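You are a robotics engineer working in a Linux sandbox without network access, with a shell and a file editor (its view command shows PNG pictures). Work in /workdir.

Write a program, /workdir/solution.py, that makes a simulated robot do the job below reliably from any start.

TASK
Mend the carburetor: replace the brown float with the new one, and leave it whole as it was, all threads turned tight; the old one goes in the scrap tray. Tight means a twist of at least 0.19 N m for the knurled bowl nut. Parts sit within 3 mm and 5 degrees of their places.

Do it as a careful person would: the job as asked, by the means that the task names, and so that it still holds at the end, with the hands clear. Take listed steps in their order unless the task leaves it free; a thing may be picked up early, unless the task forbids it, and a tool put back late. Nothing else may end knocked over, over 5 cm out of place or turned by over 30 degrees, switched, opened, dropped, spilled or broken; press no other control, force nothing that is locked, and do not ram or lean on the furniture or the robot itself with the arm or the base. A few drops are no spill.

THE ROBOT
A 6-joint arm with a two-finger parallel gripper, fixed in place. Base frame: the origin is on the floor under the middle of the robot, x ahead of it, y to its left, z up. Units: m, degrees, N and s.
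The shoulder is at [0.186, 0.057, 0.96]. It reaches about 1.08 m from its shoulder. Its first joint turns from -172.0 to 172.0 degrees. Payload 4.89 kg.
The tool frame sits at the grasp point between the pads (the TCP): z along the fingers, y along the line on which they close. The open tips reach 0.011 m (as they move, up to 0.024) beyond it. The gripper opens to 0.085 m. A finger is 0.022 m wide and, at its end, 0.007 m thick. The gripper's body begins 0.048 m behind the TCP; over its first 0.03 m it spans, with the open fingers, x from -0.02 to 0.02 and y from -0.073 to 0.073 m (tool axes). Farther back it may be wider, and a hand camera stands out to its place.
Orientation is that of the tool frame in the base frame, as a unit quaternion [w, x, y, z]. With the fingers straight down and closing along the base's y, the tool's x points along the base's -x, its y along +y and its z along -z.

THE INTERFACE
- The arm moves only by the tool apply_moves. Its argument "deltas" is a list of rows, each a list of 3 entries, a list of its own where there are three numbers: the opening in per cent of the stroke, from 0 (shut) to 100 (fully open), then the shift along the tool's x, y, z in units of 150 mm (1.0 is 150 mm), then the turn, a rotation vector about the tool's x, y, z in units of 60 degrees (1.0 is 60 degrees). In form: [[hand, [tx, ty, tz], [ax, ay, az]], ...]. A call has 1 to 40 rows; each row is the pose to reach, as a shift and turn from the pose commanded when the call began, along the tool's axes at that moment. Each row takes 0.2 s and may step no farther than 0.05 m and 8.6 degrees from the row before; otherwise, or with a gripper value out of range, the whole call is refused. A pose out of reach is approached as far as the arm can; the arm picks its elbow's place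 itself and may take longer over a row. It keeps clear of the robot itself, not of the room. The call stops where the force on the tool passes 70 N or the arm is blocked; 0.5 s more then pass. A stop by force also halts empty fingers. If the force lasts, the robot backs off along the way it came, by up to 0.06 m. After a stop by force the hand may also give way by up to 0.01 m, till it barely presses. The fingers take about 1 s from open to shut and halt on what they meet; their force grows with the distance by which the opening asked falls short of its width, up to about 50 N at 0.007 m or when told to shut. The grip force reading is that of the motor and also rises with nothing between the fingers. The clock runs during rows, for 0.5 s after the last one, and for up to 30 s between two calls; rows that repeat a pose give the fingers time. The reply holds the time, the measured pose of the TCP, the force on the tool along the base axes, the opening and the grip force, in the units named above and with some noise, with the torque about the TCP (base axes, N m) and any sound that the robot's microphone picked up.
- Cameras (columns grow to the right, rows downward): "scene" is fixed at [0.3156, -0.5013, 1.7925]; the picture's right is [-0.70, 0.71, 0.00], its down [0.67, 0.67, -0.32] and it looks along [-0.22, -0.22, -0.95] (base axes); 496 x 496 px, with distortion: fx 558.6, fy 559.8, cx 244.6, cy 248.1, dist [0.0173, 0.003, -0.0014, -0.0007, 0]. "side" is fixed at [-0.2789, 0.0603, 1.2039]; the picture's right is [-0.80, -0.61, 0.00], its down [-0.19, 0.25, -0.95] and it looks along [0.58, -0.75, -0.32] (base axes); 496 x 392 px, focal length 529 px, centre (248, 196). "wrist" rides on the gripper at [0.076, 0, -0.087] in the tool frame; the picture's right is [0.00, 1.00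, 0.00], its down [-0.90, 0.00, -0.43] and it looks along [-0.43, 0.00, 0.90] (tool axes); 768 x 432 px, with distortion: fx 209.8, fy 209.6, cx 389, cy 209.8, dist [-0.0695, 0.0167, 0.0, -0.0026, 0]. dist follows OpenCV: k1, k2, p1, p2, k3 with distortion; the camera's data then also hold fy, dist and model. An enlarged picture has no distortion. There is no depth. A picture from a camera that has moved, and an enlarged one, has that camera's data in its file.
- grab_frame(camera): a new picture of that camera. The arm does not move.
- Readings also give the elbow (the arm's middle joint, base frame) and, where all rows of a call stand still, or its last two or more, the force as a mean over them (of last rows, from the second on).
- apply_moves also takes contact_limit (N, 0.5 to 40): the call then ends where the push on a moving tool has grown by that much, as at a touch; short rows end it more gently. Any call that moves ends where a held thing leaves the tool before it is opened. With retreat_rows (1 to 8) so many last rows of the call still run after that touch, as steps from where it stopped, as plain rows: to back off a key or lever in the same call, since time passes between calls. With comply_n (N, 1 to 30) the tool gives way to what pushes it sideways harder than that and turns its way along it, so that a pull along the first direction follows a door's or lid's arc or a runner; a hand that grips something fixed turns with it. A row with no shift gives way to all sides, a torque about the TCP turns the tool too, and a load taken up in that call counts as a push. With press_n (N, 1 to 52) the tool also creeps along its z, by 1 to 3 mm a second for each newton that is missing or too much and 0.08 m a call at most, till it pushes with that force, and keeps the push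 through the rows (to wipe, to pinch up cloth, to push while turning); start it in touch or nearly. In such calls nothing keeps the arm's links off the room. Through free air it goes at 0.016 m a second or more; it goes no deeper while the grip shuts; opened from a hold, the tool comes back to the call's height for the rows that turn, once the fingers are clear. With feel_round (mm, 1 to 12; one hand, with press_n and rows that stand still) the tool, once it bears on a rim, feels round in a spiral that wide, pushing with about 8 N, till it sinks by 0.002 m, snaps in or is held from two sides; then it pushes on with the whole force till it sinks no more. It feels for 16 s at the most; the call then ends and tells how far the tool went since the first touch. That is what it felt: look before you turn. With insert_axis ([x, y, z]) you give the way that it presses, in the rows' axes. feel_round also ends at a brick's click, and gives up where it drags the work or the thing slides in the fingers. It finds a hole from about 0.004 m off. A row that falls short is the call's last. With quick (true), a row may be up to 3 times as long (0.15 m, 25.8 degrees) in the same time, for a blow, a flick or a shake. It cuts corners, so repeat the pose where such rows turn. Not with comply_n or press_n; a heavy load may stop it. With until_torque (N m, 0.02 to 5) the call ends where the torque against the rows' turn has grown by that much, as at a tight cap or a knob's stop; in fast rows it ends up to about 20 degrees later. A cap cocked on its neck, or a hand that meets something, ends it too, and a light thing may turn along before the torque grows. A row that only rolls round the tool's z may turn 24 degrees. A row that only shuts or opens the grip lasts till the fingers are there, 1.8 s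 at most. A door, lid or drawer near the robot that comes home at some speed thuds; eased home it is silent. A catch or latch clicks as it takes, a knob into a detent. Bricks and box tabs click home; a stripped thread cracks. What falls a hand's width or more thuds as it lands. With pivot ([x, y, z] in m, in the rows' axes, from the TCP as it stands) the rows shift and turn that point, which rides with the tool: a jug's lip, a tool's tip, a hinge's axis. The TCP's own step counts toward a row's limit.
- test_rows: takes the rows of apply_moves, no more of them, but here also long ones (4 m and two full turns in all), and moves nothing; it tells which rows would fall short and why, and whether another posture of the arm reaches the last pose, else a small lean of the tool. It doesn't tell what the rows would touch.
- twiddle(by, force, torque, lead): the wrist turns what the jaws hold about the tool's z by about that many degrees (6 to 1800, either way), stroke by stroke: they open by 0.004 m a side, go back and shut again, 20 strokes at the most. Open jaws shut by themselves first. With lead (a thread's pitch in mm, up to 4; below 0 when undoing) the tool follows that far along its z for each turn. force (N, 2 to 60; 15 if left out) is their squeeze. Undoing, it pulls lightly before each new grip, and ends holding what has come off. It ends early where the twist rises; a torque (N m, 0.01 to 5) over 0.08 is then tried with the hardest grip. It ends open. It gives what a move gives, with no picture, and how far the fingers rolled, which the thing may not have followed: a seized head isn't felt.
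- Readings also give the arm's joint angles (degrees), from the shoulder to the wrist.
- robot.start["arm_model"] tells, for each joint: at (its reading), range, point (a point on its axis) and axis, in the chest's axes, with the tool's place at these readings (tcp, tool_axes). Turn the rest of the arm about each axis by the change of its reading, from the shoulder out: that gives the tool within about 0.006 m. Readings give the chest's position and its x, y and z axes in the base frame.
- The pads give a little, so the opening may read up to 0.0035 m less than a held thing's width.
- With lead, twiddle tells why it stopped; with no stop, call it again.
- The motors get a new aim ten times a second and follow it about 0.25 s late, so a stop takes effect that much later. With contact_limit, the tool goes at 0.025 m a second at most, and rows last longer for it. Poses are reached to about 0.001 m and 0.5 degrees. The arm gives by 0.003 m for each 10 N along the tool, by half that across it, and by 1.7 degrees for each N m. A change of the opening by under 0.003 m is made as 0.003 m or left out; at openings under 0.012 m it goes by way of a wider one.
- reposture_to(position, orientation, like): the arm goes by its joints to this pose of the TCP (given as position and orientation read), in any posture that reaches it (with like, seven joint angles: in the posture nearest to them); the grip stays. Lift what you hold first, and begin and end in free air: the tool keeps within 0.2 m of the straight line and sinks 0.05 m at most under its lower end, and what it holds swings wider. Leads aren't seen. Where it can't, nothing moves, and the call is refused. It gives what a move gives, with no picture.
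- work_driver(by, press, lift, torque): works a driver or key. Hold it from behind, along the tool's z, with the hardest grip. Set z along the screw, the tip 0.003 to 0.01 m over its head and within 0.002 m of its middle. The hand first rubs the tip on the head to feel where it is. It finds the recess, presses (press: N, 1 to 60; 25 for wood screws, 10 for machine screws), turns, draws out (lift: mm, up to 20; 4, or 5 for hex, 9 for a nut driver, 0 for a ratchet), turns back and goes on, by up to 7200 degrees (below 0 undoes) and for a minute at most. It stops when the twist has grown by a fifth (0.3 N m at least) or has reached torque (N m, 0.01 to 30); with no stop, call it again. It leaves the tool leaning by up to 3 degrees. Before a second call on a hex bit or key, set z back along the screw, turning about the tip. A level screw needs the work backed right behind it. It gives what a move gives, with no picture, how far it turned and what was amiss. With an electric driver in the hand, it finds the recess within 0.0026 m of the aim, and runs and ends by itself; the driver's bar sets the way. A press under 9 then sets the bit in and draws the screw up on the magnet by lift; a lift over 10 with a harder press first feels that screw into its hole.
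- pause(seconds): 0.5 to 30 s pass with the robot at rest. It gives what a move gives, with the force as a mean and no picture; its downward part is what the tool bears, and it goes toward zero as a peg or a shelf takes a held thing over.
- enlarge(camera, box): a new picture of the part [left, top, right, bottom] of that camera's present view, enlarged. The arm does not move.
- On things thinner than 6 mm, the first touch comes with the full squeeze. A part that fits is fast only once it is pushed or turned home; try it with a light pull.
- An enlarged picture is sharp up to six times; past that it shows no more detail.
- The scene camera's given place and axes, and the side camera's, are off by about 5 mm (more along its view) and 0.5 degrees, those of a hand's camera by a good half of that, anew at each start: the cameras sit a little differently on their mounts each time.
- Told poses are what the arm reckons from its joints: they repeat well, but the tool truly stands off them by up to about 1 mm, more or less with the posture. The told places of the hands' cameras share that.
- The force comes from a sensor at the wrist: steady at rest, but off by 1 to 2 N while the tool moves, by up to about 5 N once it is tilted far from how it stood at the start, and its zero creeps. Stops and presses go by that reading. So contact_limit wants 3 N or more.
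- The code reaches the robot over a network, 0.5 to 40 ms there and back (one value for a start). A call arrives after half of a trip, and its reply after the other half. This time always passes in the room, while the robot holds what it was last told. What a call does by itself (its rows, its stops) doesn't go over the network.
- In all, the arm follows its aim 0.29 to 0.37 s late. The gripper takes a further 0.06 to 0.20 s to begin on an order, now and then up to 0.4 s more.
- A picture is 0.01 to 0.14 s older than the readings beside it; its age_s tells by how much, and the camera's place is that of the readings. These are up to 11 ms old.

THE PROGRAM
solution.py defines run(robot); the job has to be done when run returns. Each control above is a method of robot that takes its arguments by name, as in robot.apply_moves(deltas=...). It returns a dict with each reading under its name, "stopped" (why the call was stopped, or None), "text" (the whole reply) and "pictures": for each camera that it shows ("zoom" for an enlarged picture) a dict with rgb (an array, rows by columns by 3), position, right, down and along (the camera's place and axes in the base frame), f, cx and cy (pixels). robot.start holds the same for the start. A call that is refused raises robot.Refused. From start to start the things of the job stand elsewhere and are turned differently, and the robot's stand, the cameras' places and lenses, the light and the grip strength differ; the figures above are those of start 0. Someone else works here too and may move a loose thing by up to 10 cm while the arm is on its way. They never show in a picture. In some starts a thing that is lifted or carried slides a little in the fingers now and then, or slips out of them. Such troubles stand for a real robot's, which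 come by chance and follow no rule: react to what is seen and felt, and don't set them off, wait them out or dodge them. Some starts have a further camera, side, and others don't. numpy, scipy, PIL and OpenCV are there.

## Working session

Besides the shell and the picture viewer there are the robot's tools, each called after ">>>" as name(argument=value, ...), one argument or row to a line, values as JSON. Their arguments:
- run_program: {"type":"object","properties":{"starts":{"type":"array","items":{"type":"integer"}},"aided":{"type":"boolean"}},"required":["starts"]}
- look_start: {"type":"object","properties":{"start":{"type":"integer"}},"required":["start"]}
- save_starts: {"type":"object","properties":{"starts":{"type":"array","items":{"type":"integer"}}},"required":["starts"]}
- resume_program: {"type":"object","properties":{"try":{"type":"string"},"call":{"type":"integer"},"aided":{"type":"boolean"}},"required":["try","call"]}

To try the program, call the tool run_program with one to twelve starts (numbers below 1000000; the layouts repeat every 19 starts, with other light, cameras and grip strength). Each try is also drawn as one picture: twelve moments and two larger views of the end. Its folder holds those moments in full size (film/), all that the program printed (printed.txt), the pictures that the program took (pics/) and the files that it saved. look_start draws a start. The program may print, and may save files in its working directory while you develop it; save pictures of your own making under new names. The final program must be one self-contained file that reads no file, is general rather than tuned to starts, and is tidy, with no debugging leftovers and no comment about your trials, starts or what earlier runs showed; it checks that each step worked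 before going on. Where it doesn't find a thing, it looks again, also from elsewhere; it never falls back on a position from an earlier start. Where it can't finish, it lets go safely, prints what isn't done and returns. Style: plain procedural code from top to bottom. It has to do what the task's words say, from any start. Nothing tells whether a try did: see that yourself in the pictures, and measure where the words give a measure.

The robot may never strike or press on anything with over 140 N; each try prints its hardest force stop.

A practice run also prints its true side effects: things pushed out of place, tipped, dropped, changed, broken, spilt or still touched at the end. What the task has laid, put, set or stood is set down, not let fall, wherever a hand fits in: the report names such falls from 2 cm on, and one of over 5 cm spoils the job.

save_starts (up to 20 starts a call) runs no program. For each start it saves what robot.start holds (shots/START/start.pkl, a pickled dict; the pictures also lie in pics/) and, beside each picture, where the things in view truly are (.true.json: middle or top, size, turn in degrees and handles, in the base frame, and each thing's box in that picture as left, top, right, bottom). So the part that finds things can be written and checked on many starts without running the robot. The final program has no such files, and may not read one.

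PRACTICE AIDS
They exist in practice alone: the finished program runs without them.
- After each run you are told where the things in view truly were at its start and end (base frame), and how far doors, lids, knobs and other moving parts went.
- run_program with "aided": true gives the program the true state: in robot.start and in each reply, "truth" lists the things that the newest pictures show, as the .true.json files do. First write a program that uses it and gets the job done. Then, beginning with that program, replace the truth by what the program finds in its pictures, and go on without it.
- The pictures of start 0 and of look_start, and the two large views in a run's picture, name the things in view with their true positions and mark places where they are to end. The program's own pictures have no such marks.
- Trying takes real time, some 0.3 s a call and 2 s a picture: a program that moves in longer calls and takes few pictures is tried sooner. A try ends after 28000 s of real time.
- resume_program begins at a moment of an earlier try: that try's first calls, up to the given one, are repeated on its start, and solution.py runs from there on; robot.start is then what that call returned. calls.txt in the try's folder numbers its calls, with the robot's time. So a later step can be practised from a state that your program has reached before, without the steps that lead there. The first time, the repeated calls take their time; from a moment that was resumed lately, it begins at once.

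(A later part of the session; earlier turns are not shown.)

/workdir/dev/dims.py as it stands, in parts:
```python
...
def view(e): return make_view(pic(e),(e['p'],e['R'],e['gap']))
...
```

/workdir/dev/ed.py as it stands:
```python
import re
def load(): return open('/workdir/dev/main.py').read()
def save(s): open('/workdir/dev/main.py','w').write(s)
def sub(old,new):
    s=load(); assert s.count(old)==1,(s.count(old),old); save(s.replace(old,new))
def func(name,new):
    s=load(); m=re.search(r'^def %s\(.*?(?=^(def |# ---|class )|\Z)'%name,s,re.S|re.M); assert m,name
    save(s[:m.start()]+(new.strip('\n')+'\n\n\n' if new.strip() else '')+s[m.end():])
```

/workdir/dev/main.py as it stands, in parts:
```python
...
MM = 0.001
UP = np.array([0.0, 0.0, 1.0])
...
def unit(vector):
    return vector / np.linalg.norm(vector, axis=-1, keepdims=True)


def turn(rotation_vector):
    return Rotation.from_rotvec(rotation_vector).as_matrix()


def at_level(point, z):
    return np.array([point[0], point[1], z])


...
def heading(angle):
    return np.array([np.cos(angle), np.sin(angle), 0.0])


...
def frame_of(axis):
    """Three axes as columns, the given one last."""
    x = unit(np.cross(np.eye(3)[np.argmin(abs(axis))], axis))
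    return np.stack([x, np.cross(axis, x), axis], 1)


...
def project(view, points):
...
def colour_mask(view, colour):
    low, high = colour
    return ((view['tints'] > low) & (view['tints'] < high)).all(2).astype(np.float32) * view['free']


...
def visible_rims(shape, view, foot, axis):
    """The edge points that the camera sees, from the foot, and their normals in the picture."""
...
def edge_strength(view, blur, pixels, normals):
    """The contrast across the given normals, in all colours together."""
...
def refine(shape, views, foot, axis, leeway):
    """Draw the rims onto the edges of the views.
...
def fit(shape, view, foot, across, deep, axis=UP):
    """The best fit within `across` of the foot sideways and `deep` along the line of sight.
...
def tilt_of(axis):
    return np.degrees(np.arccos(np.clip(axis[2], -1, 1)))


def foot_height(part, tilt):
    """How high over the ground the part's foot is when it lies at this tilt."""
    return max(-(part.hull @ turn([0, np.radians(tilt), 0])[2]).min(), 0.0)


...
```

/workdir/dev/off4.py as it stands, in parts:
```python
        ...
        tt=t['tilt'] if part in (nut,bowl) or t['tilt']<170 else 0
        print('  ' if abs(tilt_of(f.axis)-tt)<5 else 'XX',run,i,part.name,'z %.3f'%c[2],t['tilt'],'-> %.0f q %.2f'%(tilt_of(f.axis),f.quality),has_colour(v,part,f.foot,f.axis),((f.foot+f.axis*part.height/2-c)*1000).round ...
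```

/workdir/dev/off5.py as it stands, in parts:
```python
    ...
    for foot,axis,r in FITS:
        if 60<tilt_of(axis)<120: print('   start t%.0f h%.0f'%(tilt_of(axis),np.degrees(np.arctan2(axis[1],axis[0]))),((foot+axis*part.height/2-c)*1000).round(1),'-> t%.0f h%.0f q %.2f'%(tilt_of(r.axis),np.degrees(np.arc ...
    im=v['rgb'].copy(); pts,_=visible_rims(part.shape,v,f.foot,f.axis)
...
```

```bash
cd /workdir && cp dev/main.py dev/main_v2.py && python - <<'E'
import sys; sys.path.insert(0,'dev')
from ed import *
func('match_outline','''
def match_outline(view, likeness, part, ground, tilt, angle):
    """Slide the outline of the part, lying tilted toward this angle, over a quarter-size map of its colour."""
    axis = turn(np.radians(tilt) * heading(np.radians(angle))) @ UP
    foot = at_level(ground - axis * part.waist, ground[2] + foot_height(part, tilt))
    pixels = project(view, foot + part.hull @ frame_of(axis).T) / 4
    corner = pixels.min(0)
    pattern = np.zeros(np.int32(pixels.max(0) - corner + 2)[::-1], np.float32)
    cv2.fillConvexPoly(pattern, cv2.convexHull(np.int32((pixels - corner) * 8)), 1, shift=3)
    merits = cv2.filter2D(likeness, -1, pattern, anchor=(0, 0), borderType=cv2.BORDER_CONSTANT)
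    _, merit, _, best = cv2.minMaxLoc(merits)
    shift = 4 * (best - corner) / view['focal'] * ((foot - view['origin']) @ view['axes'][2])
    return SimpleNamespace(merit=merit, foot=foot + shift @ view['axes'][:2], axis=axis)
''')
func('fit_any_way','''
def fit_any_way(view, part, ground):
    """The best fit among the ways in which the part can lie near a point of the ground and fill its outline.

    Lying flat is favoured, and most so upside down, where more of the rims are faint.
    """
    likeness = 2 * colour_mask(view, part.colour) - view['free']
    likeness = cv2.resize(likeness, None, fx=0.25, fy=0.25, interpolation=cv2.INTER_AREA)
    matches = []
    for tilt in part.tilts:
        ways = [match_outline(view, likeness, part, ground, tilt, angle)
                for angle in (range(0, 360, 3) if tilt % 180 else [0])]
        for _ in range(3):
            matches += sorted(ways, key=lambda way: -way.merit)[:1]
            ways = [way for way in ways if way.axis @ matches[-1].axis < np.cos(np.radians(min(tilt, 180 - tilt) / 2))]
    best = max(match.merit for match in matches)
    fits = [fit(part.shape, view, ground, 0.008, 0.012)]
    fits += [fit(part.shape, view, match.foot, 0.003, 0.012, match.axis) for match in matches if match.merit > 0.7 * best]
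    fits += [fit(part.shape, view, found.foot, 0.003, 0.012, found.axis)
             for found in sorted(fits, key=lambda found: -found.quality)[:3]]
    return max(fits, key=lambda found: found.quality + {0: 0.1, 180: 0.2}.get(tilt_of(found.axis), 0))
''')
E
sed -i "s/print('  ' if abs(tilt_of(f.axis)-tt)<5 else 'XX'/print('  ' if abs(tilt_of(f.axis)-tt)<5 and np.linalg.norm(f.foot+f.axis*part.height\/2-c)<0.006 else 'XX'/" dev/off4.py
(python dev/off4.py nut 017_start10 017_start15 018_start13 018_start3 018_start8 018_start9 019_start3 019_start6 019_start8 019_start9 > /tmp/nut.txt 2>&1 &  python dev/off4.py "float bowl" 018_start13 018_start3 018_start8 018_start9 019_start3 019_start6 019_start8 019_start9 > /tmp/bowl.txt 2>&1; wait); cat /tmp/nut.txt /tmp/bowl.txt | grep -v " 0 -> 0 " | cut -c1-150; grep -c . /tmp/nut.txt /tmp/bowl.txt; grep XX /tmp/nut.txt /tmp/bowl.txt
```

```text
   017_start10 77 bowl nut z 0.747 180 -> 180 q 0.78 True [-0.  -0.4  2.7] | next 0 q 0.69  2.0s
   017_start10 91 bowl nut z 0.854 180 -> 180 q 0.79 True [-0.1 -0.4  2.2] | next 0 q 0.77  2.1s
   017_start15 79 bowl nut z 0.753 90 -> 90 q 0.65 True [-0.   0.5 -1.2] | next 90 q 0.58  1.0s
   017_start15 82 bowl nut z 0.753 90 -> 91 q 0.70 True [-0.   0.7 -1. ] | next 90 q 0.55  1.0s
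   017_start15 101 bowl nut z 0.753 90 -> 89 q 0.74 True [-0.2  0.4 -0.5] | next 90 q 0.57  1.0s
   018_start3 50 bowl nut z 0.753 90 -> 90 q 0.72 True [ 0.8  0.  -0.3] | next 91 q 0.62  1.2s
XX 018_start3 52 bowl nut z 0.753 90 -> 0 q 0.36 True [-1.5 -7.1  8.5] | next 92 q 0.35  1.0s
XX 018_start3 54 bowl nut z 0.753 90 -> 48 q 0.55 True [  4.8  -5.5 -18.9] | next 49 q 0.46  1.3s
   018_start8 48 bowl nut z 0.747 180 -> 180 q 0.80 True [-0.7 -0.3  1.4] | next 0 q 0.69  2.1s
   018_start8 50 bowl nut z 0.747 180 -> 180 q 0.78 True [-0.7 -0.7  1.3] | next 0 q 0.65  2.0s
   018_start8 52 bowl nut z 0.747 180 -> 180 q 0.76 True [-0.7 -0.3  0.2] | next 0 q 0.64  1.9s
   018_start9 48 bowl nut z 0.747 180 -> 180 q 0.77 True [-0.4  0.6  1.6] | next 0 q 0.66  2.3s
   018_start9 50 bowl nut z 0.747 180 -> 180 q 0.79 True [-0.3  0.6  1.4] | next 0 q 0.67  2.0s
   018_start9 52 bowl nut z 0.747 180 -> 180 q 0.76 True [-0.1  0.9  1. ] | next 13 q 0.66  2.2s
   019_start3 42 bowl nut z 0.753 90 -> 89 q 0.78 True [-0.2  1.   1. ] | next 90 q 0.42  1.5s
   019_start3 45 bowl nut z 0.753 90 -> 90 q 0.67 True [0.1 0.5 0. ] | next 0 q 0.35  1.5s
   019_start8 41 bowl nut z 0.753 90 -> 92 q 0.73 True [-0.2  0.1 -0.8] | next 91 q 0.42  1.3s
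   019_start8 44 bowl nut z 0.753 90 -> 90 q 0.64 True [-0.5 -0.3  0.2] | next 0 q 0.39  1.6s
   019_start8 67 bowl nut z 0.753 90 -> 91 q 0.64 True [-0.4 -0.3 -1.3] | next 92 q 0.43  1.4s
   019_start8 72 bowl nut z 0.753 90 -> 91 q 0.70 True [-0.3  0.2 -1.6] | next 92 q 0.40  1.4s
   019_start8 75 bowl nut z 0.753 90 -> 91 q 0.72 True [-0.4 -0.  -1.2] | next 92 q 0.39  1.4s
   019_start9 41 bowl nut z 0.747 180 -> 180 q 0.78 True [-1.  -0.1  1.4] | next 0 q 0.68  2.2s
   019_start9 46 bowl nut z 0.753 90 -> 89 q 0.77 True [-0.   0.4 -1.1] | next 91 q 0.40  1.0s
   019_start9 49 bowl nut z 0.753 90 -> 90 q 0.78 True [ 0.1  0.5 -1.4] | next 91 q 0.44  1.0s
   019_start9 92 bowl nut z 0.753 90 -> 89 q 0.75 True [ 0.1  0.4 -1.4] | next 0 q 0.41  1.0s
   018_start13 52 float bowl z 0.766 90 -> 90 q 0.80 True [ 1.1 -1.3 -0.4] | next 93 q 0.39  4.2s
   018_start13 54 float bowl z 0.766 90 -> 90 q 0.80 True [ 1.4 -0.1 -0.3] | next 89 q 0.48  4.6s
   018_start13 56 float bowl z 0.766 90 -> 90 q 0.82 True [ 0.4 -1.1  0.3] | next 92 q 0.26  6.2s
   018_start3 60 float bowl z 0.758 180 -> 180 q 0.79 True [0.1 0.2 0.5] | next 19 q 0.40  4.4s
   018_start3 62 float bowl z 0.758 180 -> 180 q 0.79 True [-0.2  0.3  0.6] | next 18 q 0.38  5.1s
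   018_start3 64 float bowl z 0.758 180 -> 180 q 0.77 True [-0.1  0.   0.5] | next 19 q 0.39  4.7s
   018_start8 58 float bowl z 0.758 180 -> 180 q 0.82 True [-0.7 -0.4 -0.7] | next 14 q 0.34  5.2s
   018_start8 60 float bowl z 0.758 180 -> 180 q 0.80 True [-0.5 -0.3 -0.7] | next 18 q 0.41  5.4s
   018_start8 62 float bowl z 0.758 180 -> 180 q 0.84 True [-0.7 -0.3 -0.8] | next 19 q 0.40  5.2s
   018_start9 58 float bowl z 0.766 90 -> 90 q 0.82 True [ 0.8 -0.2 -1.5] | next 93 q 0.37  3.6s
   018_start9 60 float bowl z 0.766 90 -> 90 q 0.82 True [ 0.6  0.3 -1.5] | next 90 q 0.44  4.9s
   018_start9 62 float bowl z 0.766 90 -> 90 q 0.78 True [ 0.4 -0.6 -2. ] | next 90 q 0.40  4.4s
   019_start6 47 float bowl z 0.758 180 -> 180 q 0.81 True [0.7 0.3 0.1] | next 0 q 0.27  4.9s
   019_start6 52 float bowl z 0.766 90 -> 90 q 0.80 True [-0.5  0.  -1.5] | next 91 q 0.24  4.2s
   019_start6 55 float bowl z 0.766 90 -> 90 q 0.82 True [ 0.  -0.4 -1.5] | next 93 q 0.53  3.9s
XX 019_start6 58 float bowl z 0.766 90 -> 92 q 0.59 True [  0.7  -9.5 -22.6] | next 89 q 0.39  3.9s
   019_start6 61 float bowl z 0.766 90 -> 90 q 0.78 True [ 0.1 -0.3 -1.3] | next 92 q 0.40  3.6s
   019_start9 60 float bowl z 0.758 180 -> 180 q 0.82 True [-0.7 -0.1 -0.5] | next 19 q 0.34  4.7s
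   019_start9 65 float bowl z 0.765 90 -> 90 q 0.81 True [-0.1 -0.1 -0.7] | next 89 q 0.39  4.4s
   019_start9 70 float bowl z 0.766 90 -> 90 q 0.84 True [-0.4 -0.3 -1.3] | next 90 q 0.40  4.6s
/tmp/nut.txt:65
/tmp/bowl.txt:48
/tmp/nut.txt:XX 018_start3 52 bowl nut z 0.753 90 -> 0 q 0.36 True [-1.5 -7.1  8.5] | next 92 q 0.35  1.0s
/tmp/nut.txt:XX 018_start3 54 bowl nut z 0.753 90 -> 48 q 0.55 True [  4.8  -5.5 -18.9] | next 49 q 0.46  1.3s
/tmp/bowl.txt:XX 019_start6 58 float bowl z 0.766 90 -> 92 q 0.59 True [  0.7  -9.5 -22.6] | next 89 q 0.39  3.9s
```

```bash
cd /workdir && sed -i 's/if 60<tilt_of(axis)<120/if 30<tilt_of(axis)<120/' dev/off5.py && python dev/off5.py 018_start3:52 018_start3:54 019_start6:58
```

```text
018_start3:52 {'centre': [0.605, 0.003, 0.753], 'size': [0.025, 0.025, 0.015], 'yaw': -173.0, 'tilt': 90, 'foot_top_z': [0.738, 0.768]}
   start t90 h-66 [-0.1  0.5 -0.6] -> t90 h-66 q 0.35 [  1.4   4.3 -16.6]
   start t90 h120 [ 1.4 -1.   0.6] -> t88 h119 q 0.31 [ 2.5 -2.6 -1.6]
   start t90 h-66 [  1.4   4.3 -16.6] -> t92 h-67 q 0.35 [ 0.8  1.6 -5.6]
   start t88 h119 [ 2.5 -2.6 -1.6] -> t88 h118 q 0.32 [ 2.5 -2.6 -1.3]
018_start3:54 {'centre': [0.605, 0.003, 0.753], 'size': [0.025, 0.025, 0.015], 'yaw': -173.0, 'tilt': 90, 'foot_top_z': [0.738, 0.768]}
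   start t50 h-66 [-0.8 -2.8 -1.6] -> t49 h-65 q 0.45 [  2.8  -3.9 -15.9]
   start t50 h-99 [ 0.8 -1.6 -1.9] -> t48 h-95 q 0.55 [  4.8  -5.5 -18.9]
   start t90 h-102 [ 0.9 -1.8  0.3] -> t92 h-103 q 0.35 [ 2.1 -0.5 -5.3]
   start t90 h66 [-0.5 -3.4 -1.2] -> t89 h68 q 0.39 [  2.4  -9.9 -12.4]
   start t90 h123 [ 1.6 -3.9 -1. ] -> t88 h125 q 0.36 [ 3.  -5.1 -8.4]
   start t48 h-95 [  4.8  -5.5 -18.9] -> t48 h-93 q 0.52 [  4.7  -5.5 -18.7]
   start t49 h-65 [  2.8  -3.9 -15.9] -> t49 h-66 q 0.46 [  2.8  -4.1 -16.4]
   start t89 h68 [  2.4  -9.9 -12.4] -> t88 h68 q 0.37 [  4.2 -10.  -22.2]
019_start6:58 {'centre': [0.098, -0.778, 0.766], 'size': [0.052, 0.052, 0.036], 'yaw': -86.0, 'tilt': 90, 'foot_top_z': [0.736, 0.796]}
   start t90 h180 [ 0.4  0.9 -0.3] -> t89 h-180 q 0.37 [ -2.1  -2.3 -11.9]
   start t90 h-0 [ 4.1  0.5 -0. ] -> t92 h3 q 0.45 [  0.7  -4.4 -10.8]
   start t92 h3 [  0.7  -4.4 -10.8] -> t92 h4 q 0.59 [  0.7  -9.5 -22.6]
   start t89 h-180 [ -2.1  -2.3 -11.9] -> t89 h-179 q 0.39 [ -2.1  -2.2 -11.9]
```

View /tmp/m1.png

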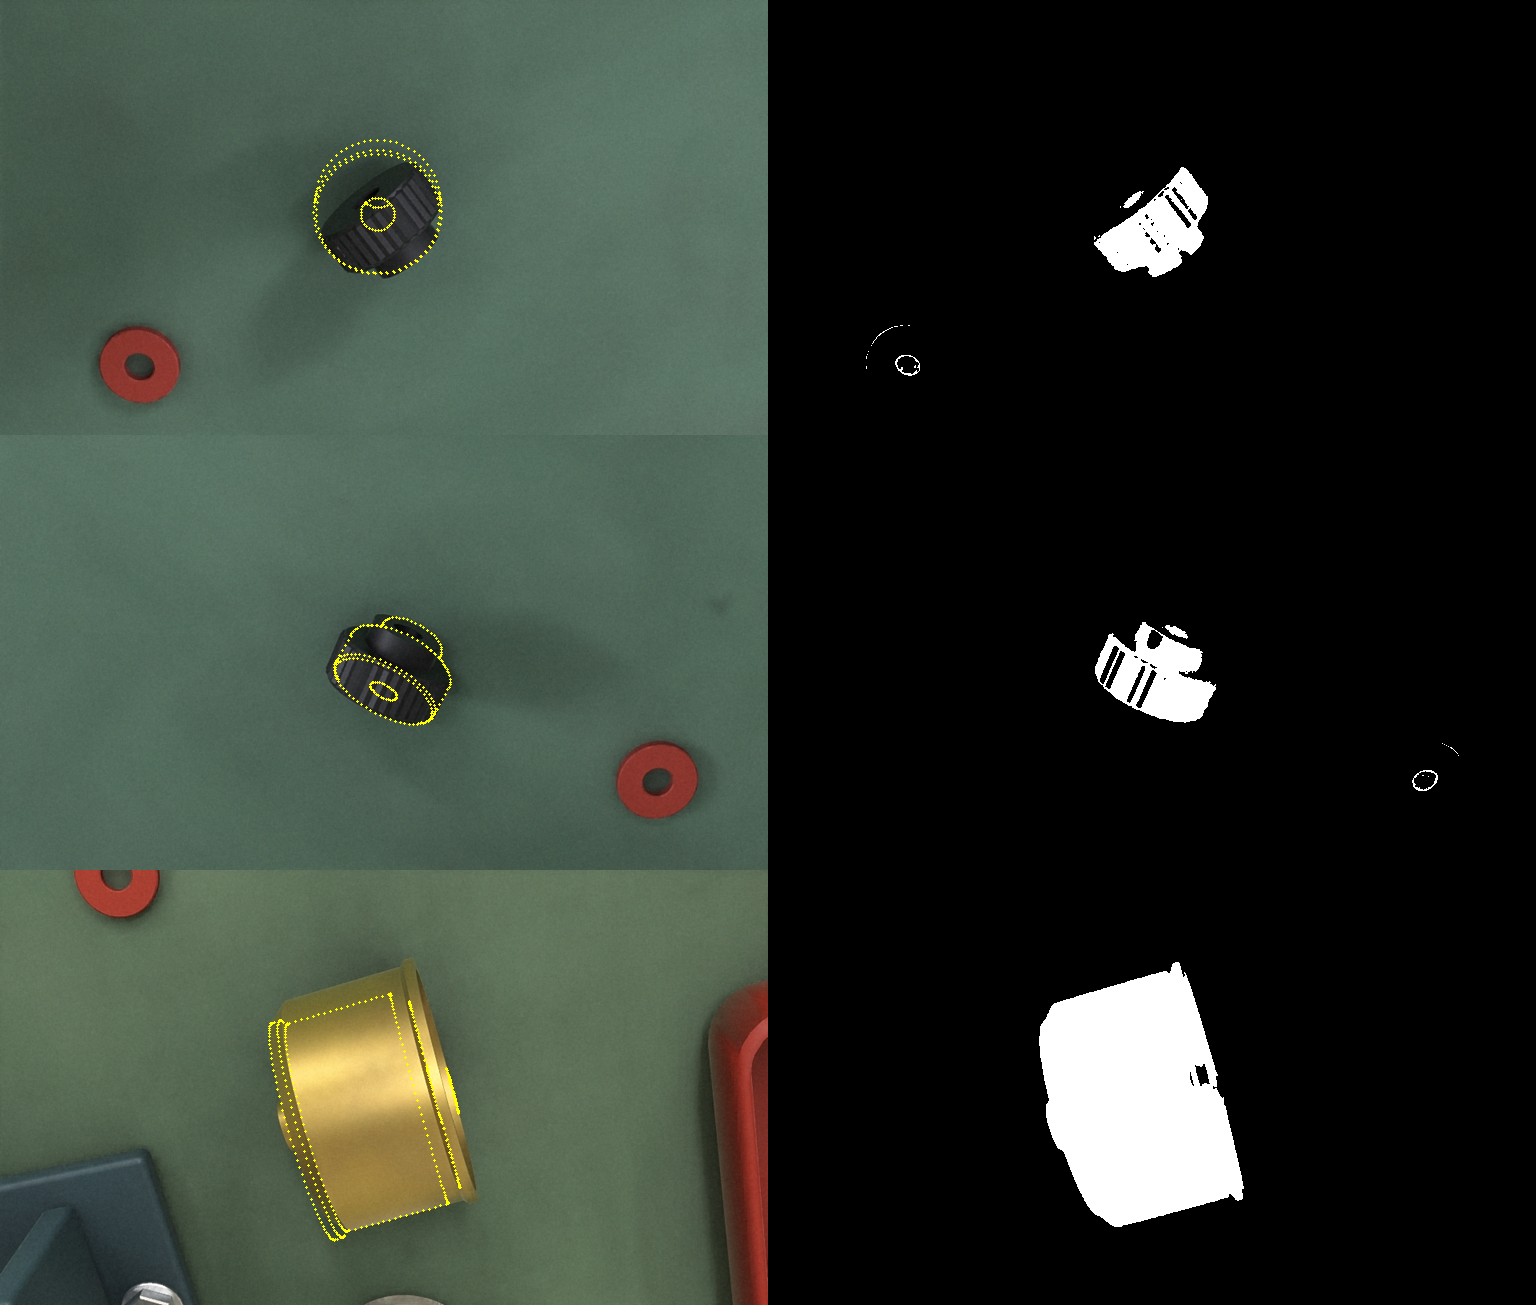

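```bash
cd /workdir && python - <<'E'
import sys; sys.path.insert(0,'dev')
from ed import *
func('fit','''
def try_places(shape, view, foot, axis, across, deep):
    """Up to three places, from a grid across and along the line of sight, at which the rims lie best on edges."""
    points, normals = visible_rims(shape, view, foot, axis)
    if len(points) < 12:
        return
    line = foot + points.mean(0) - view['origin']
    distance, step = np.linalg.norm(line), max(0.5 * MM, across / 10)
    sideways = np.arange(-across, across + step / 2, step)
    depths = np.linspace(-deep, deep, 2 * int(deep / (0.022 * distance)) + 1)
    grid = np.array(list(itertools.product(sideways, sideways, depths)))
    feet = foot + grid @ frame_of(unit(line)).T
    blur = max(1.5, round(0.5 * step * view['focal'][0] / distance))
    strength = edge_strength(view, blur, project(view, feet[:, None] + points[::2]), normals[::2])
    merit = (strength / (strength + 0.15)).mean(1)
    for _ in range(3):
        best = merit.argmax()
        yield SimpleNamespace(foot=feet[best], axis=axis, merit=merit[best])
        merit[np.linalg.norm((grid - grid[best]) * [1, 1, 0.2], axis=1) < 2.2 * step] = 0


def fit(shape, view, foot, across, deep, axis=UP):
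    """The best fit within `across` of the foot sideways and `deep` along the line of sight.

    An axis that is not plumb is fitted as well.
    """
    leeway = np.repeat([0.03 * np.linalg.norm(foot - view['origin']), 0.17 * (abs(axis[2]) < 0.999)], 3)
    fits = [refine(shape, [view], start.foot, axis, leeway)
            for start in try_places(shape, view, foot, axis, across, deep)]
    return max(fits, key=lambda found: found.quality, default=SimpleNamespace(foot=foot, axis=axis, quality=0.0))
''')
func('fit_any_way','''
def fit_any_way(view, part, ground):
    """The best fit among the ways in which the part can lie near a point of the ground and fill its outline.

    Lying flat is favoured, and most so upside down, where more of the rims are faint.
    """
    likeness = 2 * colour_mask(view, part.colour) - view['free']
    likeness = cv2.resize(likeness, None, fx=0.25, fy=0.25, interpolation=cv2.INTER_AREA)
    ways = [match_outline(view, likeness, part, ground, tilt, angle)
            for tilt in part.tilts for angle in (range(0, 360, 3) if tilt % 180 else [0])]
    least = 0.6 * max(way.merit for way in ways)
    starts = [start for way in ways if way.merit > least
              for start in itertools.islice(try_places(part.shape, view, way.foot, way.axis, 0.003, 0), 1)]
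    chosen = [start for start in starts if abs(start.axis[2]) == 1]
    for start in sorted(starts, key=lambda start: -start.merit):
        if len(chosen) < 7 and all(start.axis @ other.axis < 0.995 for other in chosen):
            chosen.append(start)
    fits = [fit(part.shape, view, ground, 0.008, 0.012)]
    fits += [fit(part.shape, view, start.foot, 0.003, 0.012, start.axis) for start in chosen]
    return max(fits, key=lambda found: found.quality + {0: 0.1, 180: 0.2}.get(tilt_of(found.axis), 0))
''')
E
(python dev/off4.py nut 017_start10 017_start15 018_start13 018_start3 018_start8 018_start9 019_start3 019_start6 019_start8 019_start9 > /tmp/nut.txt 2>&1 &  python dev/off4.py "float bowl" 018_start13 018_start3 018_start8 018_start9 019_start3 019_start6 019_start8 019_start9 > /tmp/bowl.txt 2>&1; wait); cat /tmp/nut.txt /tmp/bowl.txt | grep -v " 0 -> 0 " | cut -c1-150; grep -c . /tmp/nut.txt /tmp/bowl.txt; grep XX /tmp/nut.txt /tmp/bowl.txt; grep " 0 -> 0 " /tmp/bowl.txt | tail -3
```

```text
   017_start10 77 bowl nut z 0.747 180 -> 180 q 0.77 True [-0.  -0.4  2.6] | next 0 q 0.69  4.4s
   017_start10 91 bowl nut z 0.854 180 -> 180 q 0.79 True [-0.1 -0.4  2.2] | next 0 q 0.77  4.3s
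   017_start15 79 bowl nut z 0.753 90 -> 89 q 0.65 True [-0.1  0.5 -0.8] | next 90 q 0.48  2.8s
   017_start15 82 bowl nut z 0.753 90 -> 91 q 0.71 True [ 0.   0.6 -1.2] | next 91 q 0.53  2.6s
   017_start15 101 bowl nut z 0.753 90 -> 89 q 0.74 True [-0.2  0.4 -0.6] | next 90 q 0.40  2.6s
   018_start3 50 bowl nut z 0.753 90 -> 89 q 0.71 True [ 2.3  0.2 -4.3] | next 91 q 0.63  2.1s
   018_start3 52 bowl nut z 0.753 90 -> 90 q 0.74 True [ 0.2 -0.3  2.2] | next 89 q 0.40  2.4s
   018_start3 54 bowl nut z 0.753 90 -> 91 q 0.65 True [ 0.4 -0.2  0.4] | next 49 q 0.55  2.9s
   018_start8 48 bowl nut z 0.747 180 -> 180 q 0.79 True [-0.8 -0.3  1.6] | next 0 q 0.69  3.7s
   018_start8 50 bowl nut z 0.747 180 -> 180 q 0.78 True [-0.7 -0.7  1.3] | next 0 q 0.65  3.7s
   018_start8 52 bowl nut z 0.747 180 -> 180 q 0.76 True [-0.7 -0.3  0.2] | next 0 q 0.64  3.8s
   018_start9 48 bowl nut z 0.747 180 -> 180 q 0.77 True [-0.4  0.6  1.7] | next 0 q 0.66  2.4s
   018_start9 50 bowl nut z 0.747 180 -> 180 q 0.79 True [-0.3  0.6  1.4] | next 0 q 0.67  2.9s
   018_start9 52 bowl nut z 0.747 180 -> 180 q 0.76 True [-0.   0.9  0.8] | next 14 q 0.67  3.9s
   019_start3 42 bowl nut z 0.753 90 -> 89 q 0.77 True [-0.5  1.1  2. ] | next 90 q 0.41  1.6s
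   019_start3 45 bowl nut z 0.753 90 -> 90 q 0.67 True [ 0.1  0.5 -0.2] | next 91 q 0.48  1.7s
   019_start8 41 bowl nut z 0.753 90 -> 91 q 0.73 True [-0.3  0.1 -0.6] | next 0 q 0.37  1.8s
   019_start8 44 bowl nut z 0.753 90 -> 90 q 0.63 True [-0.4 -0.4  0. ] | next 90 q 0.50  1.7s
   019_start8 67 bowl nut z 0.753 90 -> 90 q 0.65 True [-0.4 -0.2 -1. ] | next 90 q 0.55  2.1s
   019_start8 72 bowl nut z 0.753 90 -> 91 q 0.72 True [-0.6  0.3 -0.4] | next 0 q 0.34  2.2s
   019_start8 75 bowl nut z 0.753 90 -> 91 q 0.71 True [-0.4  0.  -1.2] | next 90 q 0.42  2.0s
   019_start9 41 bowl nut z 0.747 180 -> 180 q 0.78 True [-1.  -0.1  1.4] | next 0 q 0.68  3.8s
   019_start9 46 bowl nut z 0.753 90 -> 89 q 0.76 True [-0.2  0.4 -0.6] | next 90 q 0.50  2.2s
   019_start9 49 bowl nut z 0.753 90 -> 90 q 0.70 True [-0.1  0.6 -0.7] | next 91 q 0.52  2.3s
   019_start9 92 bowl nut z 0.753 90 -> 90 q 0.71 True [-0.1  0.4 -1. ] | next 90 q 0.53  2.0s
   018_start13 52 float bowl z 0.766 90 -> 90 q 0.80 True [ 1.1 -1.3 -0.3] | next 89 q 0.30  9.3s
   018_start13 54 float bowl z 0.766 90 -> 90 q 0.80 True [ 1.4 -0.1 -0.4] | next 89 q 0.48  9.3s
   018_start13 56 float bowl z 0.766 90 -> 90 q 0.82 True [ 0.4 -1.1  0.2] | next 90 q 0.37  9.0s
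   018_start3 60 float bowl z 0.758 180 -> 180 q 0.79 True [0.1 0.2 0.5] | next 19 q 0.39  9.1s
   018_start3 62 float bowl z 0.758 180 -> 180 q 0.79 True [-0.2  0.3  0.6] | next 19 q 0.39  8.1s
   018_start3 64 float bowl z 0.758 180 -> 180 q 0.77 True [-0.1  0.   0.5] | next 19 q 0.38  6.6s
   018_start8 58 float bowl z 0.758 180 -> 180 q 0.82 True [-0.7 -0.4 -0.7] | next 18 q 0.39  8.2s
   018_start8 60 float bowl z 0.758 180 -> 180 q 0.80 True [-0.5 -0.3 -0.7] | next 18 q 0.41  8.6s
   018_start8 62 float bowl z 0.758 180 -> 180 q 0.83 True [-0.7 -0.3 -0.8] | next 19 q 0.39  7.4s
   018_start9 58 float bowl z 0.766 90 -> 90 q 0.81 True [ 0.8 -0.2 -1.6] | next 90 q 0.31  6.4s
   018_start9 60 float bowl z 0.766 90 -> 90 q 0.82 True [ 0.6  0.3 -1.6] | next 90 q 0.44  6.6s
   018_start9 62 float bowl z 0.766 90 -> 90 q 0.78 True [ 0.4 -0.6 -1.9] | next 90 q 0.40  8.6s
   019_start6 47 float bowl z 0.758 180 -> 180 q 0.80 True [0.7 0.3 0.1] | next 0 q 0.25  6.6s
   019_start6 52 float bowl z 0.766 90 -> 90 q 0.81 True [-0.6 -0.  -1.7] | next 90 q 0.36  7.7s
   019_start6 55 float bowl z 0.766 90 -> 90 q 0.82 True [ 0.  -0.3 -1.4] | next 90 q 0.48  6.1s
   019_start6 58 float bowl z 0.766 90 -> 90 q 0.81 True [-0.1 -0.3 -1.5] | next 92 q 0.45  6.5s
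   019_start6 61 float bowl z 0.766 90 -> 90 q 0.78 True [ 0.1 -0.3 -1.3] | next 90 q 0.52  5.5s
   019_start9 60 float bowl z 0.758 180 -> 180 q 0.82 True [-0.8 -0.1 -0.4] | next 19 q 0.33  7.6s
   019_start9 65 float bowl z 0.765 90 -> 90 q 0.81 True [-0.1 -0.1 -0.7] | next 89 q 0.38  7.7s
   019_start9 70 float bowl z 0.766 90 -> 90 q 0.84 True [-0.4 -0.3 -1.3] | next 90 q 0.40  6.4s
/tmp/nut.txt:65
/tmp/bowl.txt:48
   019_start9 35 float bowl z 0.758 0 -> 0 q 0.88 True [-0.2  0.6  0. ] | next 180 q 0.29  9.5s
   019_start9 56 float bowl z 0.758 0 -> 0 q 0.88 True [ 0.1  0.7 -0.1] | next 180 q 0.22  9.7s
   019_start9 75 float bowl z 0.758 0 -> 0 q 0.88 True [-0.1  0.2  0. ] | next 180 q 0.26  8.9s
```

```bash
cd /workdir && python - <<'E'
import sys; sys.path.insert(0,'dev')
from ed import *
func('fit_any_way','''
def fit_any_way(view, part, ground):
    """The best fit among the ways in which the part can lie near a point of the ground and fill its outline.

    Lying flat is favoured, and most so upside down, where more of the rims are faint.
    """
    fits = [fit(part.shape, view, ground, 0.008, 0.012)]
    tilts = [tilt for tilt in part.tilts if tilt % 180 == 0 or fits[0].quality < 0.7]
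    likeness = 2 * colour_mask(view, part.colour) - view['free']
    likeness = cv2.resize(likeness, None, fx=0.25, fy=0.25, interpolation=cv2.INTER_AREA)
    ways = [match_outline(view, likeness, part, ground, tilt, angle)
            for tilt in tilts for angle in (range(0, 360, 3) if tilt % 180 else [0])]
    least = 0.6 * max(way.merit for way in ways)
    starts = [start for way in ways if way.merit > least
              for start in itertools.islice(try_places(part.shape, view, way.foot, way.axis, 0.003, 0), 1)]
    chosen = [start for start in starts if abs(start.axis[2]) == 1]
    for start in sorted(starts, key=lambda start: -start.merit):
        if len(chosen) < 7 and all(start.axis @ other.axis < 0.995 for other in chosen):
            chosen.append(start)
    fits += [fit(part.shape, view, start.foot, 0.003, 0.012, start.axis) for start in chosen]
    return max(fits, key=lambda found: found.quality + {0: 0.1, 180: 0.2}.get(tilt_of(found.axis), 0))
''')
E
R="017_start10 017_start15 017_start2 017_start7 018_start13 018_start3 018_start8 018_start9 019_start3 019_start6 019_start8 019_start9"
(python dev/off4.py washer $R > /tmp/w.txt 2>&1; python dev/off4.py brown $R > /tmp/b.txt 2>&1 ) &  python dev/off4.py "new float" $R > /tmp/n.txt 2>&1; wait; cat /tmp/w.txt /tmp/b.txt /tmp/n.txt | cut -c1-130
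```

```text
   017_start10 25 sealing washer z 0.845 0 -> 0 q 0.76 True [ 0.2 -0.4  1.5] | next 0 q 0.76  0.3s
   017_start10 30 sealing washer z 0.741 0 -> 0 q 0.82 True [ 0.  -0.2  2.4] | next 0 q 0.82  0.3s
   017_start10 63 sealing washer z 0.741 0 -> 0 q 0.85 True [-0.  -0.4  2. ] | next 0 q 0.85  0.3s
   017_start10 68 sealing washer z 0.845 0 -> 0 q 0.83 True [ 0.6 -0.3  1.6] | next 0 q 0.83  0.3s
   017_start15 23 sealing washer z 0.845 0 -> 0 q 0.78 True [0.2 0.3 0.6] | next 0 q 0.78  0.3s
   017_start15 28 sealing washer z 0.741 0 -> 0 q 0.85 True [0.4 0.8 1.1] | next 0 q 0.85  0.2s
   017_start15 68 sealing washer z 0.741 0 -> 0 q 0.83 True [0.2 0.8 1. ] | next 0 q 0.83  0.2s
   017_start15 73 sealing washer z 0.845 0 -> 0 q 0.75 True [0.5 0.2 1. ] | next 0 q 0.75  0.3s
   017_start2 25 sealing washer z 0.845 0 -> 0 q 0.78 True [ 0.1 -0.3  0.2] | next 0 q 0.78  0.3s
   017_start2 30 sealing washer z 0.741 0 -> 0 q 0.82 True [ 0.3 -0.1 -0.2] | next 0 q 0.82  0.2s
   017_start2 63 sealing washer z 0.741 0 -> 0 q 0.80 True [ 0.4 -0.2 -0.1] | next 0 q 0.80  0.2s
   017_start2 68 sealing washer z 0.845 0 -> 0 q 0.79 True [-0.4  0.1  0.1] | next 0 q 0.79  0.3s
   017_start7 23 sealing washer z 0.845 0 -> 0 q 0.79 True [-0.2 -0.2  1.1] | next 0 q 0.79  0.3s
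   017_start7 31 sealing washer z 0.741 0 -> 0 q 0.84 True [-0.3  0.4  1.8] | next 0 q 0.84  0.2s
   017_start7 67 sealing washer z 0.741 0 -> 0 q 0.83 True [-0.2  0.7  1.8] | next 0 q 0.83  0.2s
   017_start7 74 sealing washer z 0.741 0 -> 0 q 0.87 True [-0.6 -0.6 -0.6] | next 0 q 0.87  0.2s
   017_start7 79 sealing washer z 0.845 0 -> 0 q 0.82 True [-0.2 -0.2  1.2] | next 0 q 0.82  0.3s
   018_start13 23 sealing washer z 0.845 0 -> 0 q 0.78 True [-0.4 -1.3  2. ] | next 0 q 0.78  0.3s
   018_start13 28 sealing washer z 0.741 0 -> 0 q 0.82 True [-0.  -1.4  2.6] | next 0 q 0.82  0.2s
   018_start3 25 sealing washer z 0.845 0 -> 0 q 0.78 True [-0.4  0.2  1.2] | next 0 q 0.78  0.3s
   018_start3 30 sealing washer z 0.741 0 -> 0 q 0.83 True [0.3 0.8 1.4] | next 0 q 0.83  0.2s
   018_start8 23 sealing washer z 0.845 0 -> 0 q 0.79 True [-0.  -0.3 -0.2] | next 0 q 0.79  0.2s
   018_start8 28 sealing washer z 0.741 0 -> 0 q 0.82 True [-0.5 -0.3  0.3] | next 0 q 0.82  0.2s
   018_start9 23 sealing washer z 0.845 0 -> 0 q 0.78 True [-0.2  0.6  0.7] | next 0 q 0.78  0.3s
   018_start9 28 sealing washer z 0.741 0 -> 0 q 0.85 True [-0.4  0.5  0.8] | next 0 q 0.85  0.2s
   019_start3 24 sealing washer z 0.845 0 -> 0 q 0.76 True [-0.3  0.3  1.5] | next 0 q 0.76  0.3s
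   019_start3 29 sealing washer z 0.741 0 -> 0 q 0.83 True [0.  0.1 2.1] | next 0 q 0.83  0.2s
   019_start6 23 sealing washer z 0.845 0 -> 0 q 0.79 True [0.2 0.  0.7] | next 0 q 0.79  0.3s
   019_start6 28 sealing washer z 0.741 0 -> 0 q 0.85 True [0.6 0.3 1.4] | next 0 q 0.85  0.2s
   019_start8 23 sealing washer z 0.845 0 -> 0 q 0.77 True [-0.7 -0.2  0.2] | next 0 q 0.77  0.2s
   019_start8 28 sealing washer z 0.741 0 -> 0 q 0.83 True [-0.6 -0.   0.5] | next 0 q 0.83  0.2s
   019_start9 23 sealing washer z 0.845 0 -> 0 q 0.80 True [-0.2  0.6  0.3] | next 0 q 0.80  0.3s
   019_start9 28 sealing washer z 0.741 0 -> 0 q 0.88 True [-0.4  0.3  1.4] | next 0 q 0.88  0.2s
   017_start10 39 brown float z 0.822 0 -> 0 q 0.74 True [ 0.2 -0.5  1.2] | next 0 q 0.74  0.5s
   017_start10 46 brown float z 0.754 0 -> 0 q 0.84 True [-0.  -0.2  0.8] | next 0 q 0.84  0.4s
   017_start15 37 brown float z 0.822 0 -> 0 q 0.71 True [0.5 0.3 0.2] | next 0 q 0.71  0.4s
   017_start15 44 brown float z 0.754 0 -> 0 q 0.81 True [ 0.1  0.4 -0.1] | next 0 q 0.81  0.4s
   017_start2 39 brown float z 0.822 0 -> 0 q 0.76 True [ 0.3 -0.5 -0.4] | next 0 q 0.76  0.4s
   017_start2 46 brown float z 0.754 0 -> 0 q 0.84 True [ 0.1 -0.3 -0.4] | next 0 q 0.84  0.4s
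   017_start7 43 brown float z 0.822 0 -> 0 q 0.72 True [-0.1 -0.2  0.3] | next 0 q 0.72  0.4s
   017_start7 50 brown float z 0.754 0 -> 0 q 0.84 True [-0.5  0.3  0.3] | next 0 q 0.84  0.4s
   018_start13 37 brown float z 0.822 0 -> 0 q 0.75 True [-0.4 -0.7  1.9] | next 0 q 0.75  0.4s
   018_start13 42 brown float z 0.750 0 -> 0 q 0.85 True [ 0.4 -1.1  0.9] | next 0 q 0.85  0.4s
   018_start13 58 brown float z 0.750 0 -> 0 q 0.77 True [-0.2 -1.   0.9] | next 0 q 0.77  0.4s
   018_start13 62 brown float z 0.760 90 -> 90 q 0.92 True [ 0.2 -1.9  0.4] | next 0 q 0.17  5.2s
   018_start13 64 brown float z 0.760 90 -> 90 q 0.88 True [ 0.6 -0.8  0.4] | next 0 q 0.18  3.8s
   018_start13 66 brown float z 0.760 90 -> 90 q 0.93 True [-0.7 -1.3  1.5] | next 0 q 0.19  1.9s
   018_start3 39 brown float z 0.822 0 -> 0 q 0.73 True [0.3 0.2 0.7] | next 0 q 0.73  0.3s
   018_start3 44 brown float z 0.750 0 -> 0 q 0.87 True [0.6 0.  0.2] | next 0 q 0.87  0.3s
   018_start3 66 brown float z 0.750 0 -> 0 q 0.84 True [ 0.4 -0.2  0.1] | next 0 q 0.84  0.3s
   018_start3 70 brown float z 0.750 180 -> 0 q 0.87 True [ 0.2  0.6 -0. ] | next 0 q 0.87  0.3s
   018_start3 72 brown float z 0.750 180 -> 0 q 0.83 True [-0.2  0.9  0.4] | next 0 q 0.83  0.4s
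   018_start3 74 brown float z 0.750 180 -> 0 q 0.82 True [-0.   0.2 -0. ] | next 0 q 0.82  0.4s
   018_start3 76 brown float z 0.750 180 -> 0 q 0.83 True [-0.4  1.3  0.4] | next 0 q 0.83  0.4s
   018_start3 80 brown float z 0.750 0 -> 0 q 0.87 True [ 0.6  0.1 -0.1] | next 0 q 0.87  0.4s
   018_start3 82 brown float z 0.750 0 -> 0 q 0.83 True [0.5 0.2 0.3] | next 0 q 0.83  0.4s
   018_start3 84 brown float z 0.750 0 -> 0 q 0.82 True [ 0.5 -0.5 -0.1] | next 0 q 0.82  0.4s
   018_start3 86 brown float z 0.750 0 -> 0 q 0.86 True [ 0.8  0.  -0.1] | next 0 q 0.86  0.4s
   018_start3 90 brown float z 0.760 90 -> 90 q 0.89 True [-0.   0.8  0.4] | next 0 q 0.18  2.6s
   018_start3 92 brown float z 0.760 90 -> 90 q 0.93 True [ 0.1  1.  -0.3] | next 0 q 0.20  3.3s
   018_start3 94 brown float z 0.760 90 -> 90 q 0.92 True [-0.   0.3 -0.2] | next 58 q 0.40  2.5s
   018_start8 37 brown float z 0.822 0 -> 0 q 0.72 True [-0.3 -0.3 -0.7] | next 0 q 0.72  0.4s
   018_start8 42 brown float z 0.750 0 -> 0 q 0.85 True [ 0.1 -0.1 -1.3] | next 0 q 0.85  0.3s
   018_start8 64 brown float z 0.750 0 -> 0 q 0.82 True [-0.1 -0.1 -1.1] | next 0 q 0.82  0.3s
   018_start8 68 brown float z 0.750 180 -> 0 q 0.85 True [-0.  -0.2 -1.1] | next 0 q 0.85  0.3s
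   018_start8 70 brown float z 0.750 180 -> 0 q 0.85 True [ 0.3  0.2 -1.2] | next 0 q 0.85  0.4s
   018_start8 72 brown float z 0.750 180 -> 0 q 0.80 True [-0.3 -0.3 -1.2] | next 0 q 0.80  0.3s
   018_start8 74 brown float z 0.750 180 -> 0 q 0.85 True [ 0.1 -0.1 -1. ] | next 0 q 0.85  0.3s
   018_start8 78 brown float z 0.750 0 -> 0 q 0.85 True [-0.5  0.1 -1.1] | next 0 q 0.85  0.3s
   018_start8 80 brown float z 0.750 0 -> 0 q 0.86 True [-0.6  0.3 -1.1] | next 0 q 0.86  0.3s
   018_start8 82 brown float z 0.750 0 -> 0 q 0.83 True [-1.   0.1 -0.8] | next 0 q 0.83  0.4s
   018_start8 84 brown float z 0.750 0 -> 0 q 0.85 True [-0.8 -0.1 -1. ] | next 0 q 0.85  0.3s
   018_start8 88 brown float z 0.750 180 -> 0 q 0.86 True [-0.9 -0.8 -0.9] | next 0 q 0.86  0.3s
   018_start8 90 brown float z 0.750 180 -> 0 q 0.87 True [-0.5 -0.5 -0.8] | next 0 q 0.87  0.4s
   018_start8 92 brown float z 0.750 180 -> 0 q 0.83 True [-1.  -0.6 -1. ] | next 0 q 0.83  0.4s
   018_start9 37 brown float z 0.822 0 -> 0 q 0.74 True [-0.   0.2 -0.3] | next 0 q 0.74  0.4s
   018_start9 42 brown float z 0.750 0 -> 0 q 0.86 True [ 0.3  0.6 -1. ] | next 0 q 0.86  0.4s
   018_start9 64 brown float z 0.750 0 -> 0 q 0.80 True [ 0.1  0.3 -0.7] | next 0 q 0.80  0.4s
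   018_start9 68 brown float z 0.760 90 -> 90 q 0.77 True [ 0.3  0.3 -0.9] | next 0 q 0.19  3.0s
   018_start9 70 brown float z 0.760 90 -> 90 q 0.87 True [ 0.2  0.8 -0.9] | next 0 q 0.21  5.4s
   018_start9 72 brown float z 0.760 90 -> 90 q 0.91 True [ 0.3 -0.1 -1.4] | next 0 q 0.17  3.2s
   017_start10 49 new float z 0.750 0 -> 0 q 0.70 True [ 0.1 -0.5  0.9] | next 0 q 0.70  4.8s
   017_start10 54 new float z 0.822 0 -> 0 q 0.66 True [ 0.6 -0.5  1.2] | next 61 q 0.41  5.6s
   017_start15 47 new float z 0.750 0 -> 0 q 0.79 True [ 0.2 -0.1  0.2] | next 0 q 0.79  0.3s
   017_start15 52 new float z 0.822 0 -> 0 q 0.75 True [-0.   0.6  0.8] | next 0 q 0.75  0.4s
   017_start2 49 new float z 0.750 0 -> 0 q 0.80 True [-0.  -0.  -0.6] | next 0 q 0.80  0.3s
   017_start2 54 new float z 0.822 0 -> 0 q 0.75 True [-0.4 -0.3 -0.3] | next 0 q 0.75  0.3s
   017_start7 53 new float z 0.750 0 -> 0 q 0.77 True [0.7 0.1 0.4] | next 0 q 0.77  0.3s
   017_start7 58 new float z 0.822 0 -> 0 q 0.75 True [-0.4 -0.3  1.1] | next 60 q 0.42  4.2s
   018_start13 68 new float z 0.750 0 -> 0 q 0.74 True [ 0.8 -0.7  0.9] | next 0 q 0.74  0.3s
   018_start13 72 new float z 0.760 90 -> 91 q 0.88 True [-0.2 -0.6  3. ] | next 0 q 0.14  2.1s
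   018_start13 74 new float z 0.760 90 -> 90 q 0.85 True [ 0.3 -0.8  1.9] | next 60 q 0.36  4.1s
   018_start13 76 new float z 0.760 90 -> 90 q 0.87 True [-0.3 -0.6  1.9] | next 0 q 0.17  3.5s
   018_start3 96 new float z 0.750 0 -> 0 q 0.73 True [0.4 0.3 0.2] | next 0 q 0.73  0.3s
   018_start3 100 new float z 0.750 180 -> 0 q 0.77 True [ 0.1 -0.1  0.4] | next 0 q 0.77  0.3s
   018_start3 102 new float z 0.750 180 -> 0 q 0.78 True [-0.3  0.5  0.4] | next 0 q 0.78  0.3s
   018_start3 104 new float z 0.750 180 -> 0 q 0.79 True [-0.2 -0.6  0.2] | next 0 q 0.79  0.3s
   018_start3 106 new float z 0.750 180 -> 0 q 0.77 True [-0.3 -0.2  0.2] | next 0 q 0.77  0.3s
   018_start3 110 new float z 0.760 90 -> 90 q 0.87 True [ 0.1 -0.2  1.3] | next 0 q 0.13  1.9s
   018_start3 112 new float z 0.760 90 -> 90 q 0.85 True [-0.   0.1  0.9] | next 0 q 0.18  4.1s
   018_start3 114 new float z 0.760 90 -> 90 q 0.85 True [ 0.  -0.1  1.1] | next 59 q 0.37  4.3s
   018_start8 94 new float z 0.750 0 -> 0 q 0.79 True [-0.8 -0.1 -0.8] | next 0 q 0.79  0.4s
   018_start8 98 new float z 0.750 180 -> 0 q 0.78 True [-0.7 -0.5 -1. ] | next 0 q 0.78  0.4s
   018_start8 100 new float z 0.750 180 -> 0 q 0.79 True [-0.6 -0.3 -0.8] | next 0 q 0.79  0.4s
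   018_start8 102 new float z 0.750 180 -> 0 q 0.81 True [-0.8 -0.3 -0.9] | next 0 q 0.81  0.4s
   018_start8 104 new float z 0.750 180 -> 0 q 0.80 True [-0.7 -0.3 -0.7] | next 0 q 0.80  0.4s
   018_start8 108 new float z 0.760 90 -> 90 q 0.87 True [-0.7  0.1  0.7] | next 0 q 0.12  2.9s
   018_start8 110 new float z 0.760 90 -> 90 q 0.86 True [-0.3 -0.4 -0.2] | next 57 q 0.37  5.5s
   018_start8 112 new float z 0.760 90 -> 90 q 0.86 True [-0.4  0.4 -0.1] | next 60 q 0.38  3.5s
   018_start9 74 new float z 0.750 0 -> 0 q 0.80 True [ 0.1  0.7 -0.6] | next 0 q 0.80  0.3s
   018_start9 78 new float z 0.750 180 -> 0 q 0.81 True [ 0.1  0.3 -0.2] | next 0 q 0.81  0.3s
   018_start9 80 new float z 0.750 180 -> 0 q 0.83 True [-0.3  0.7 -0.1] | next 0 q 0.83  0.4s
   018_start9 82 new float z 0.750 180 -> 0 q 0.80 True [-0.3  0.5 -0.3] | next 0 q 0.80  0.4s
   018_start9 84 new float z 0.750 180 -> 0 q 0.80 True [-0.1  0.4 -0.4] | next 0 q 0.80  0.3s
   018_start9 88 new float z 0.760 90 -> 90 q 0.83 True [-0.2  0.5  0.3] | next 0 q 0.16  3.3s
   018_start9 90 new float z 0.760 90 -> 90 q 0.72 True [-0.4  0.5  0.1] | next 0 q 0.18  2.4s
   018_start9 92 new float z 0.760 90 -> 90 q 0.84 True [-0.1  0.5 -0. ] | next 0 q 0.17  3.7s
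   019_start3 61 new float z 0.750 0 -> 0 q 0.73 True [0.4 0.4 0.3] | next 0 q 0.73  0.3s
   019_start3 65 new float z 0.760 90 -> 90 q 0.88 True [0.5 0.6 0.5] | next 0 q 0.15  4.4s
   019_start3 70 new float z 0.760 90 -> 90 q 0.88 True [0.3 0.6 0.7] | next 0 q 0.18  6.1s
   019_start3 73 new float z 0.760 90 -> 90 q 0.77 True [0.4 1.  1.1] | next 0 q 0.16  3.6s
   019_start6 68 new float z 0.750 0 -> 0 q 0.76 True [ 0.1  0.2 -0.2] | next 0 q 0.76  0.4s
   019_start6 72 new float z 0.760 90 -> 90 q 0.91 True [0.6 0.5 1.3] | next 0 q 0.11  3.4s
   019_start6 75 new float z 0.760 90 -> 90 q 0.77 True [0.4 0.5 1.2] | next 0 q 0.14  3.6s
   019_start6 80 new float z 0.750 0 -> 0 q 0.74 True [ 0.6  0.1 -0.1] | next 0 q 0.74  0.7s
   019_start8 57 new float z 0.750 0 -> 0 q 0.75 True [-0.5  0.2 -0.4] | next 0 q 0.75  0.6s
   019_start8 61 new float z 0.750 180 -> 0 q 0.77 True [-0.1  0.7 -0.5] | next 0 q 0.77  0.4s
   019_start9 77 new float z 0.750 0 -> 0 q 0.82 True [ 0.2  0.4 -0.3] | next 0 q 0.82  0.4s
   019_start9 81 new float z 0.760 90 -> 90 q 0.81 True [-0.5 -0.   1. ] | next 0 q 0.16  3.6s
   019_start9 86 new float z 0.750 0 -> 0 q 0.79 True [-0.4  0.5 -0.4] | next 0 q 0.79  0.5s
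```

```bash
cd /workdir && cat dev/h2.py && cat dev/main.py dev/wrap.py dev/h2.py > solution.py && python -c "import solution"
```

```text
# ================================================================ practice harness: tip parts and recover them
def tip(job, part, rng):
    find(job, part)
    pose = hover(job, hand_poses(part.place + UP * (part.height / 2 + 0.003), np.array([0, 0, part.hold - part.height / 2]), [30]), part.opening, without=part)
    if not pose: return
    lower(job, pose.place)
    move(job, opening=part.squeeze)
    move(job, job.aim_place + UP * 0.04)
    spot = next(parking_places(job))
    travel(job, at_level(spot, job.deck[2] + TRAVEL_HEIGHT), tool_axes(spot, rng.choice([-80, 80, -50, 50]), rng.uniform(-62, -40)))
    lower(job, at_level(spot, job.bench + 0.02 + part.radius + rng.uniform(0.0, 0.025)))
    move(job, opening=part.opening)
    job.robot.pause(seconds=3)
    part.place, part.axis = at_level(spot, job.bench), UP
    rise(job)
    move(job, axes=tool_axes(spot))
    look(job, 'scene'); look(job, 'wrist')
    t = TRUE[NAMES.get(part.name, part.name)]
    key('dropped', part.name, t['centre'], t['tilt'])
def _run(robot):
    job = begin(robot)
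    nut, washer, bowl, old_float, new_float = make_parts()
    job.nut = nut
    rng = np.random.default_rng(int(abs(job.place[0]) * 1e4))
    first = survey(job)
    job.tray = spot_tray(job, first)
    new_float.place = next(iter(spot_part(job, first, new_float)), None)
    for part in (nut, washer, bowl, old_float):
        part.place = job.deck + UP * (NUT_HOME if part is nut else part.seat)
    for part in (nut, washer, bowl):
        transfer(job, part, park, is_parked)
    for part in (nut, bowl, new_float, nut):
        tip(job, part, rng)
        n = CTX['n']
        try:
            transfer(job, part, park, is_parked)
        except Stuck as e:
            key('STUCK', e)
        t = TRUE[NAMES.get(part.name, part.name)]
        key('after', CTX['n'] - n, 'calls', part.name, t['centre'], t['tilt'])
```

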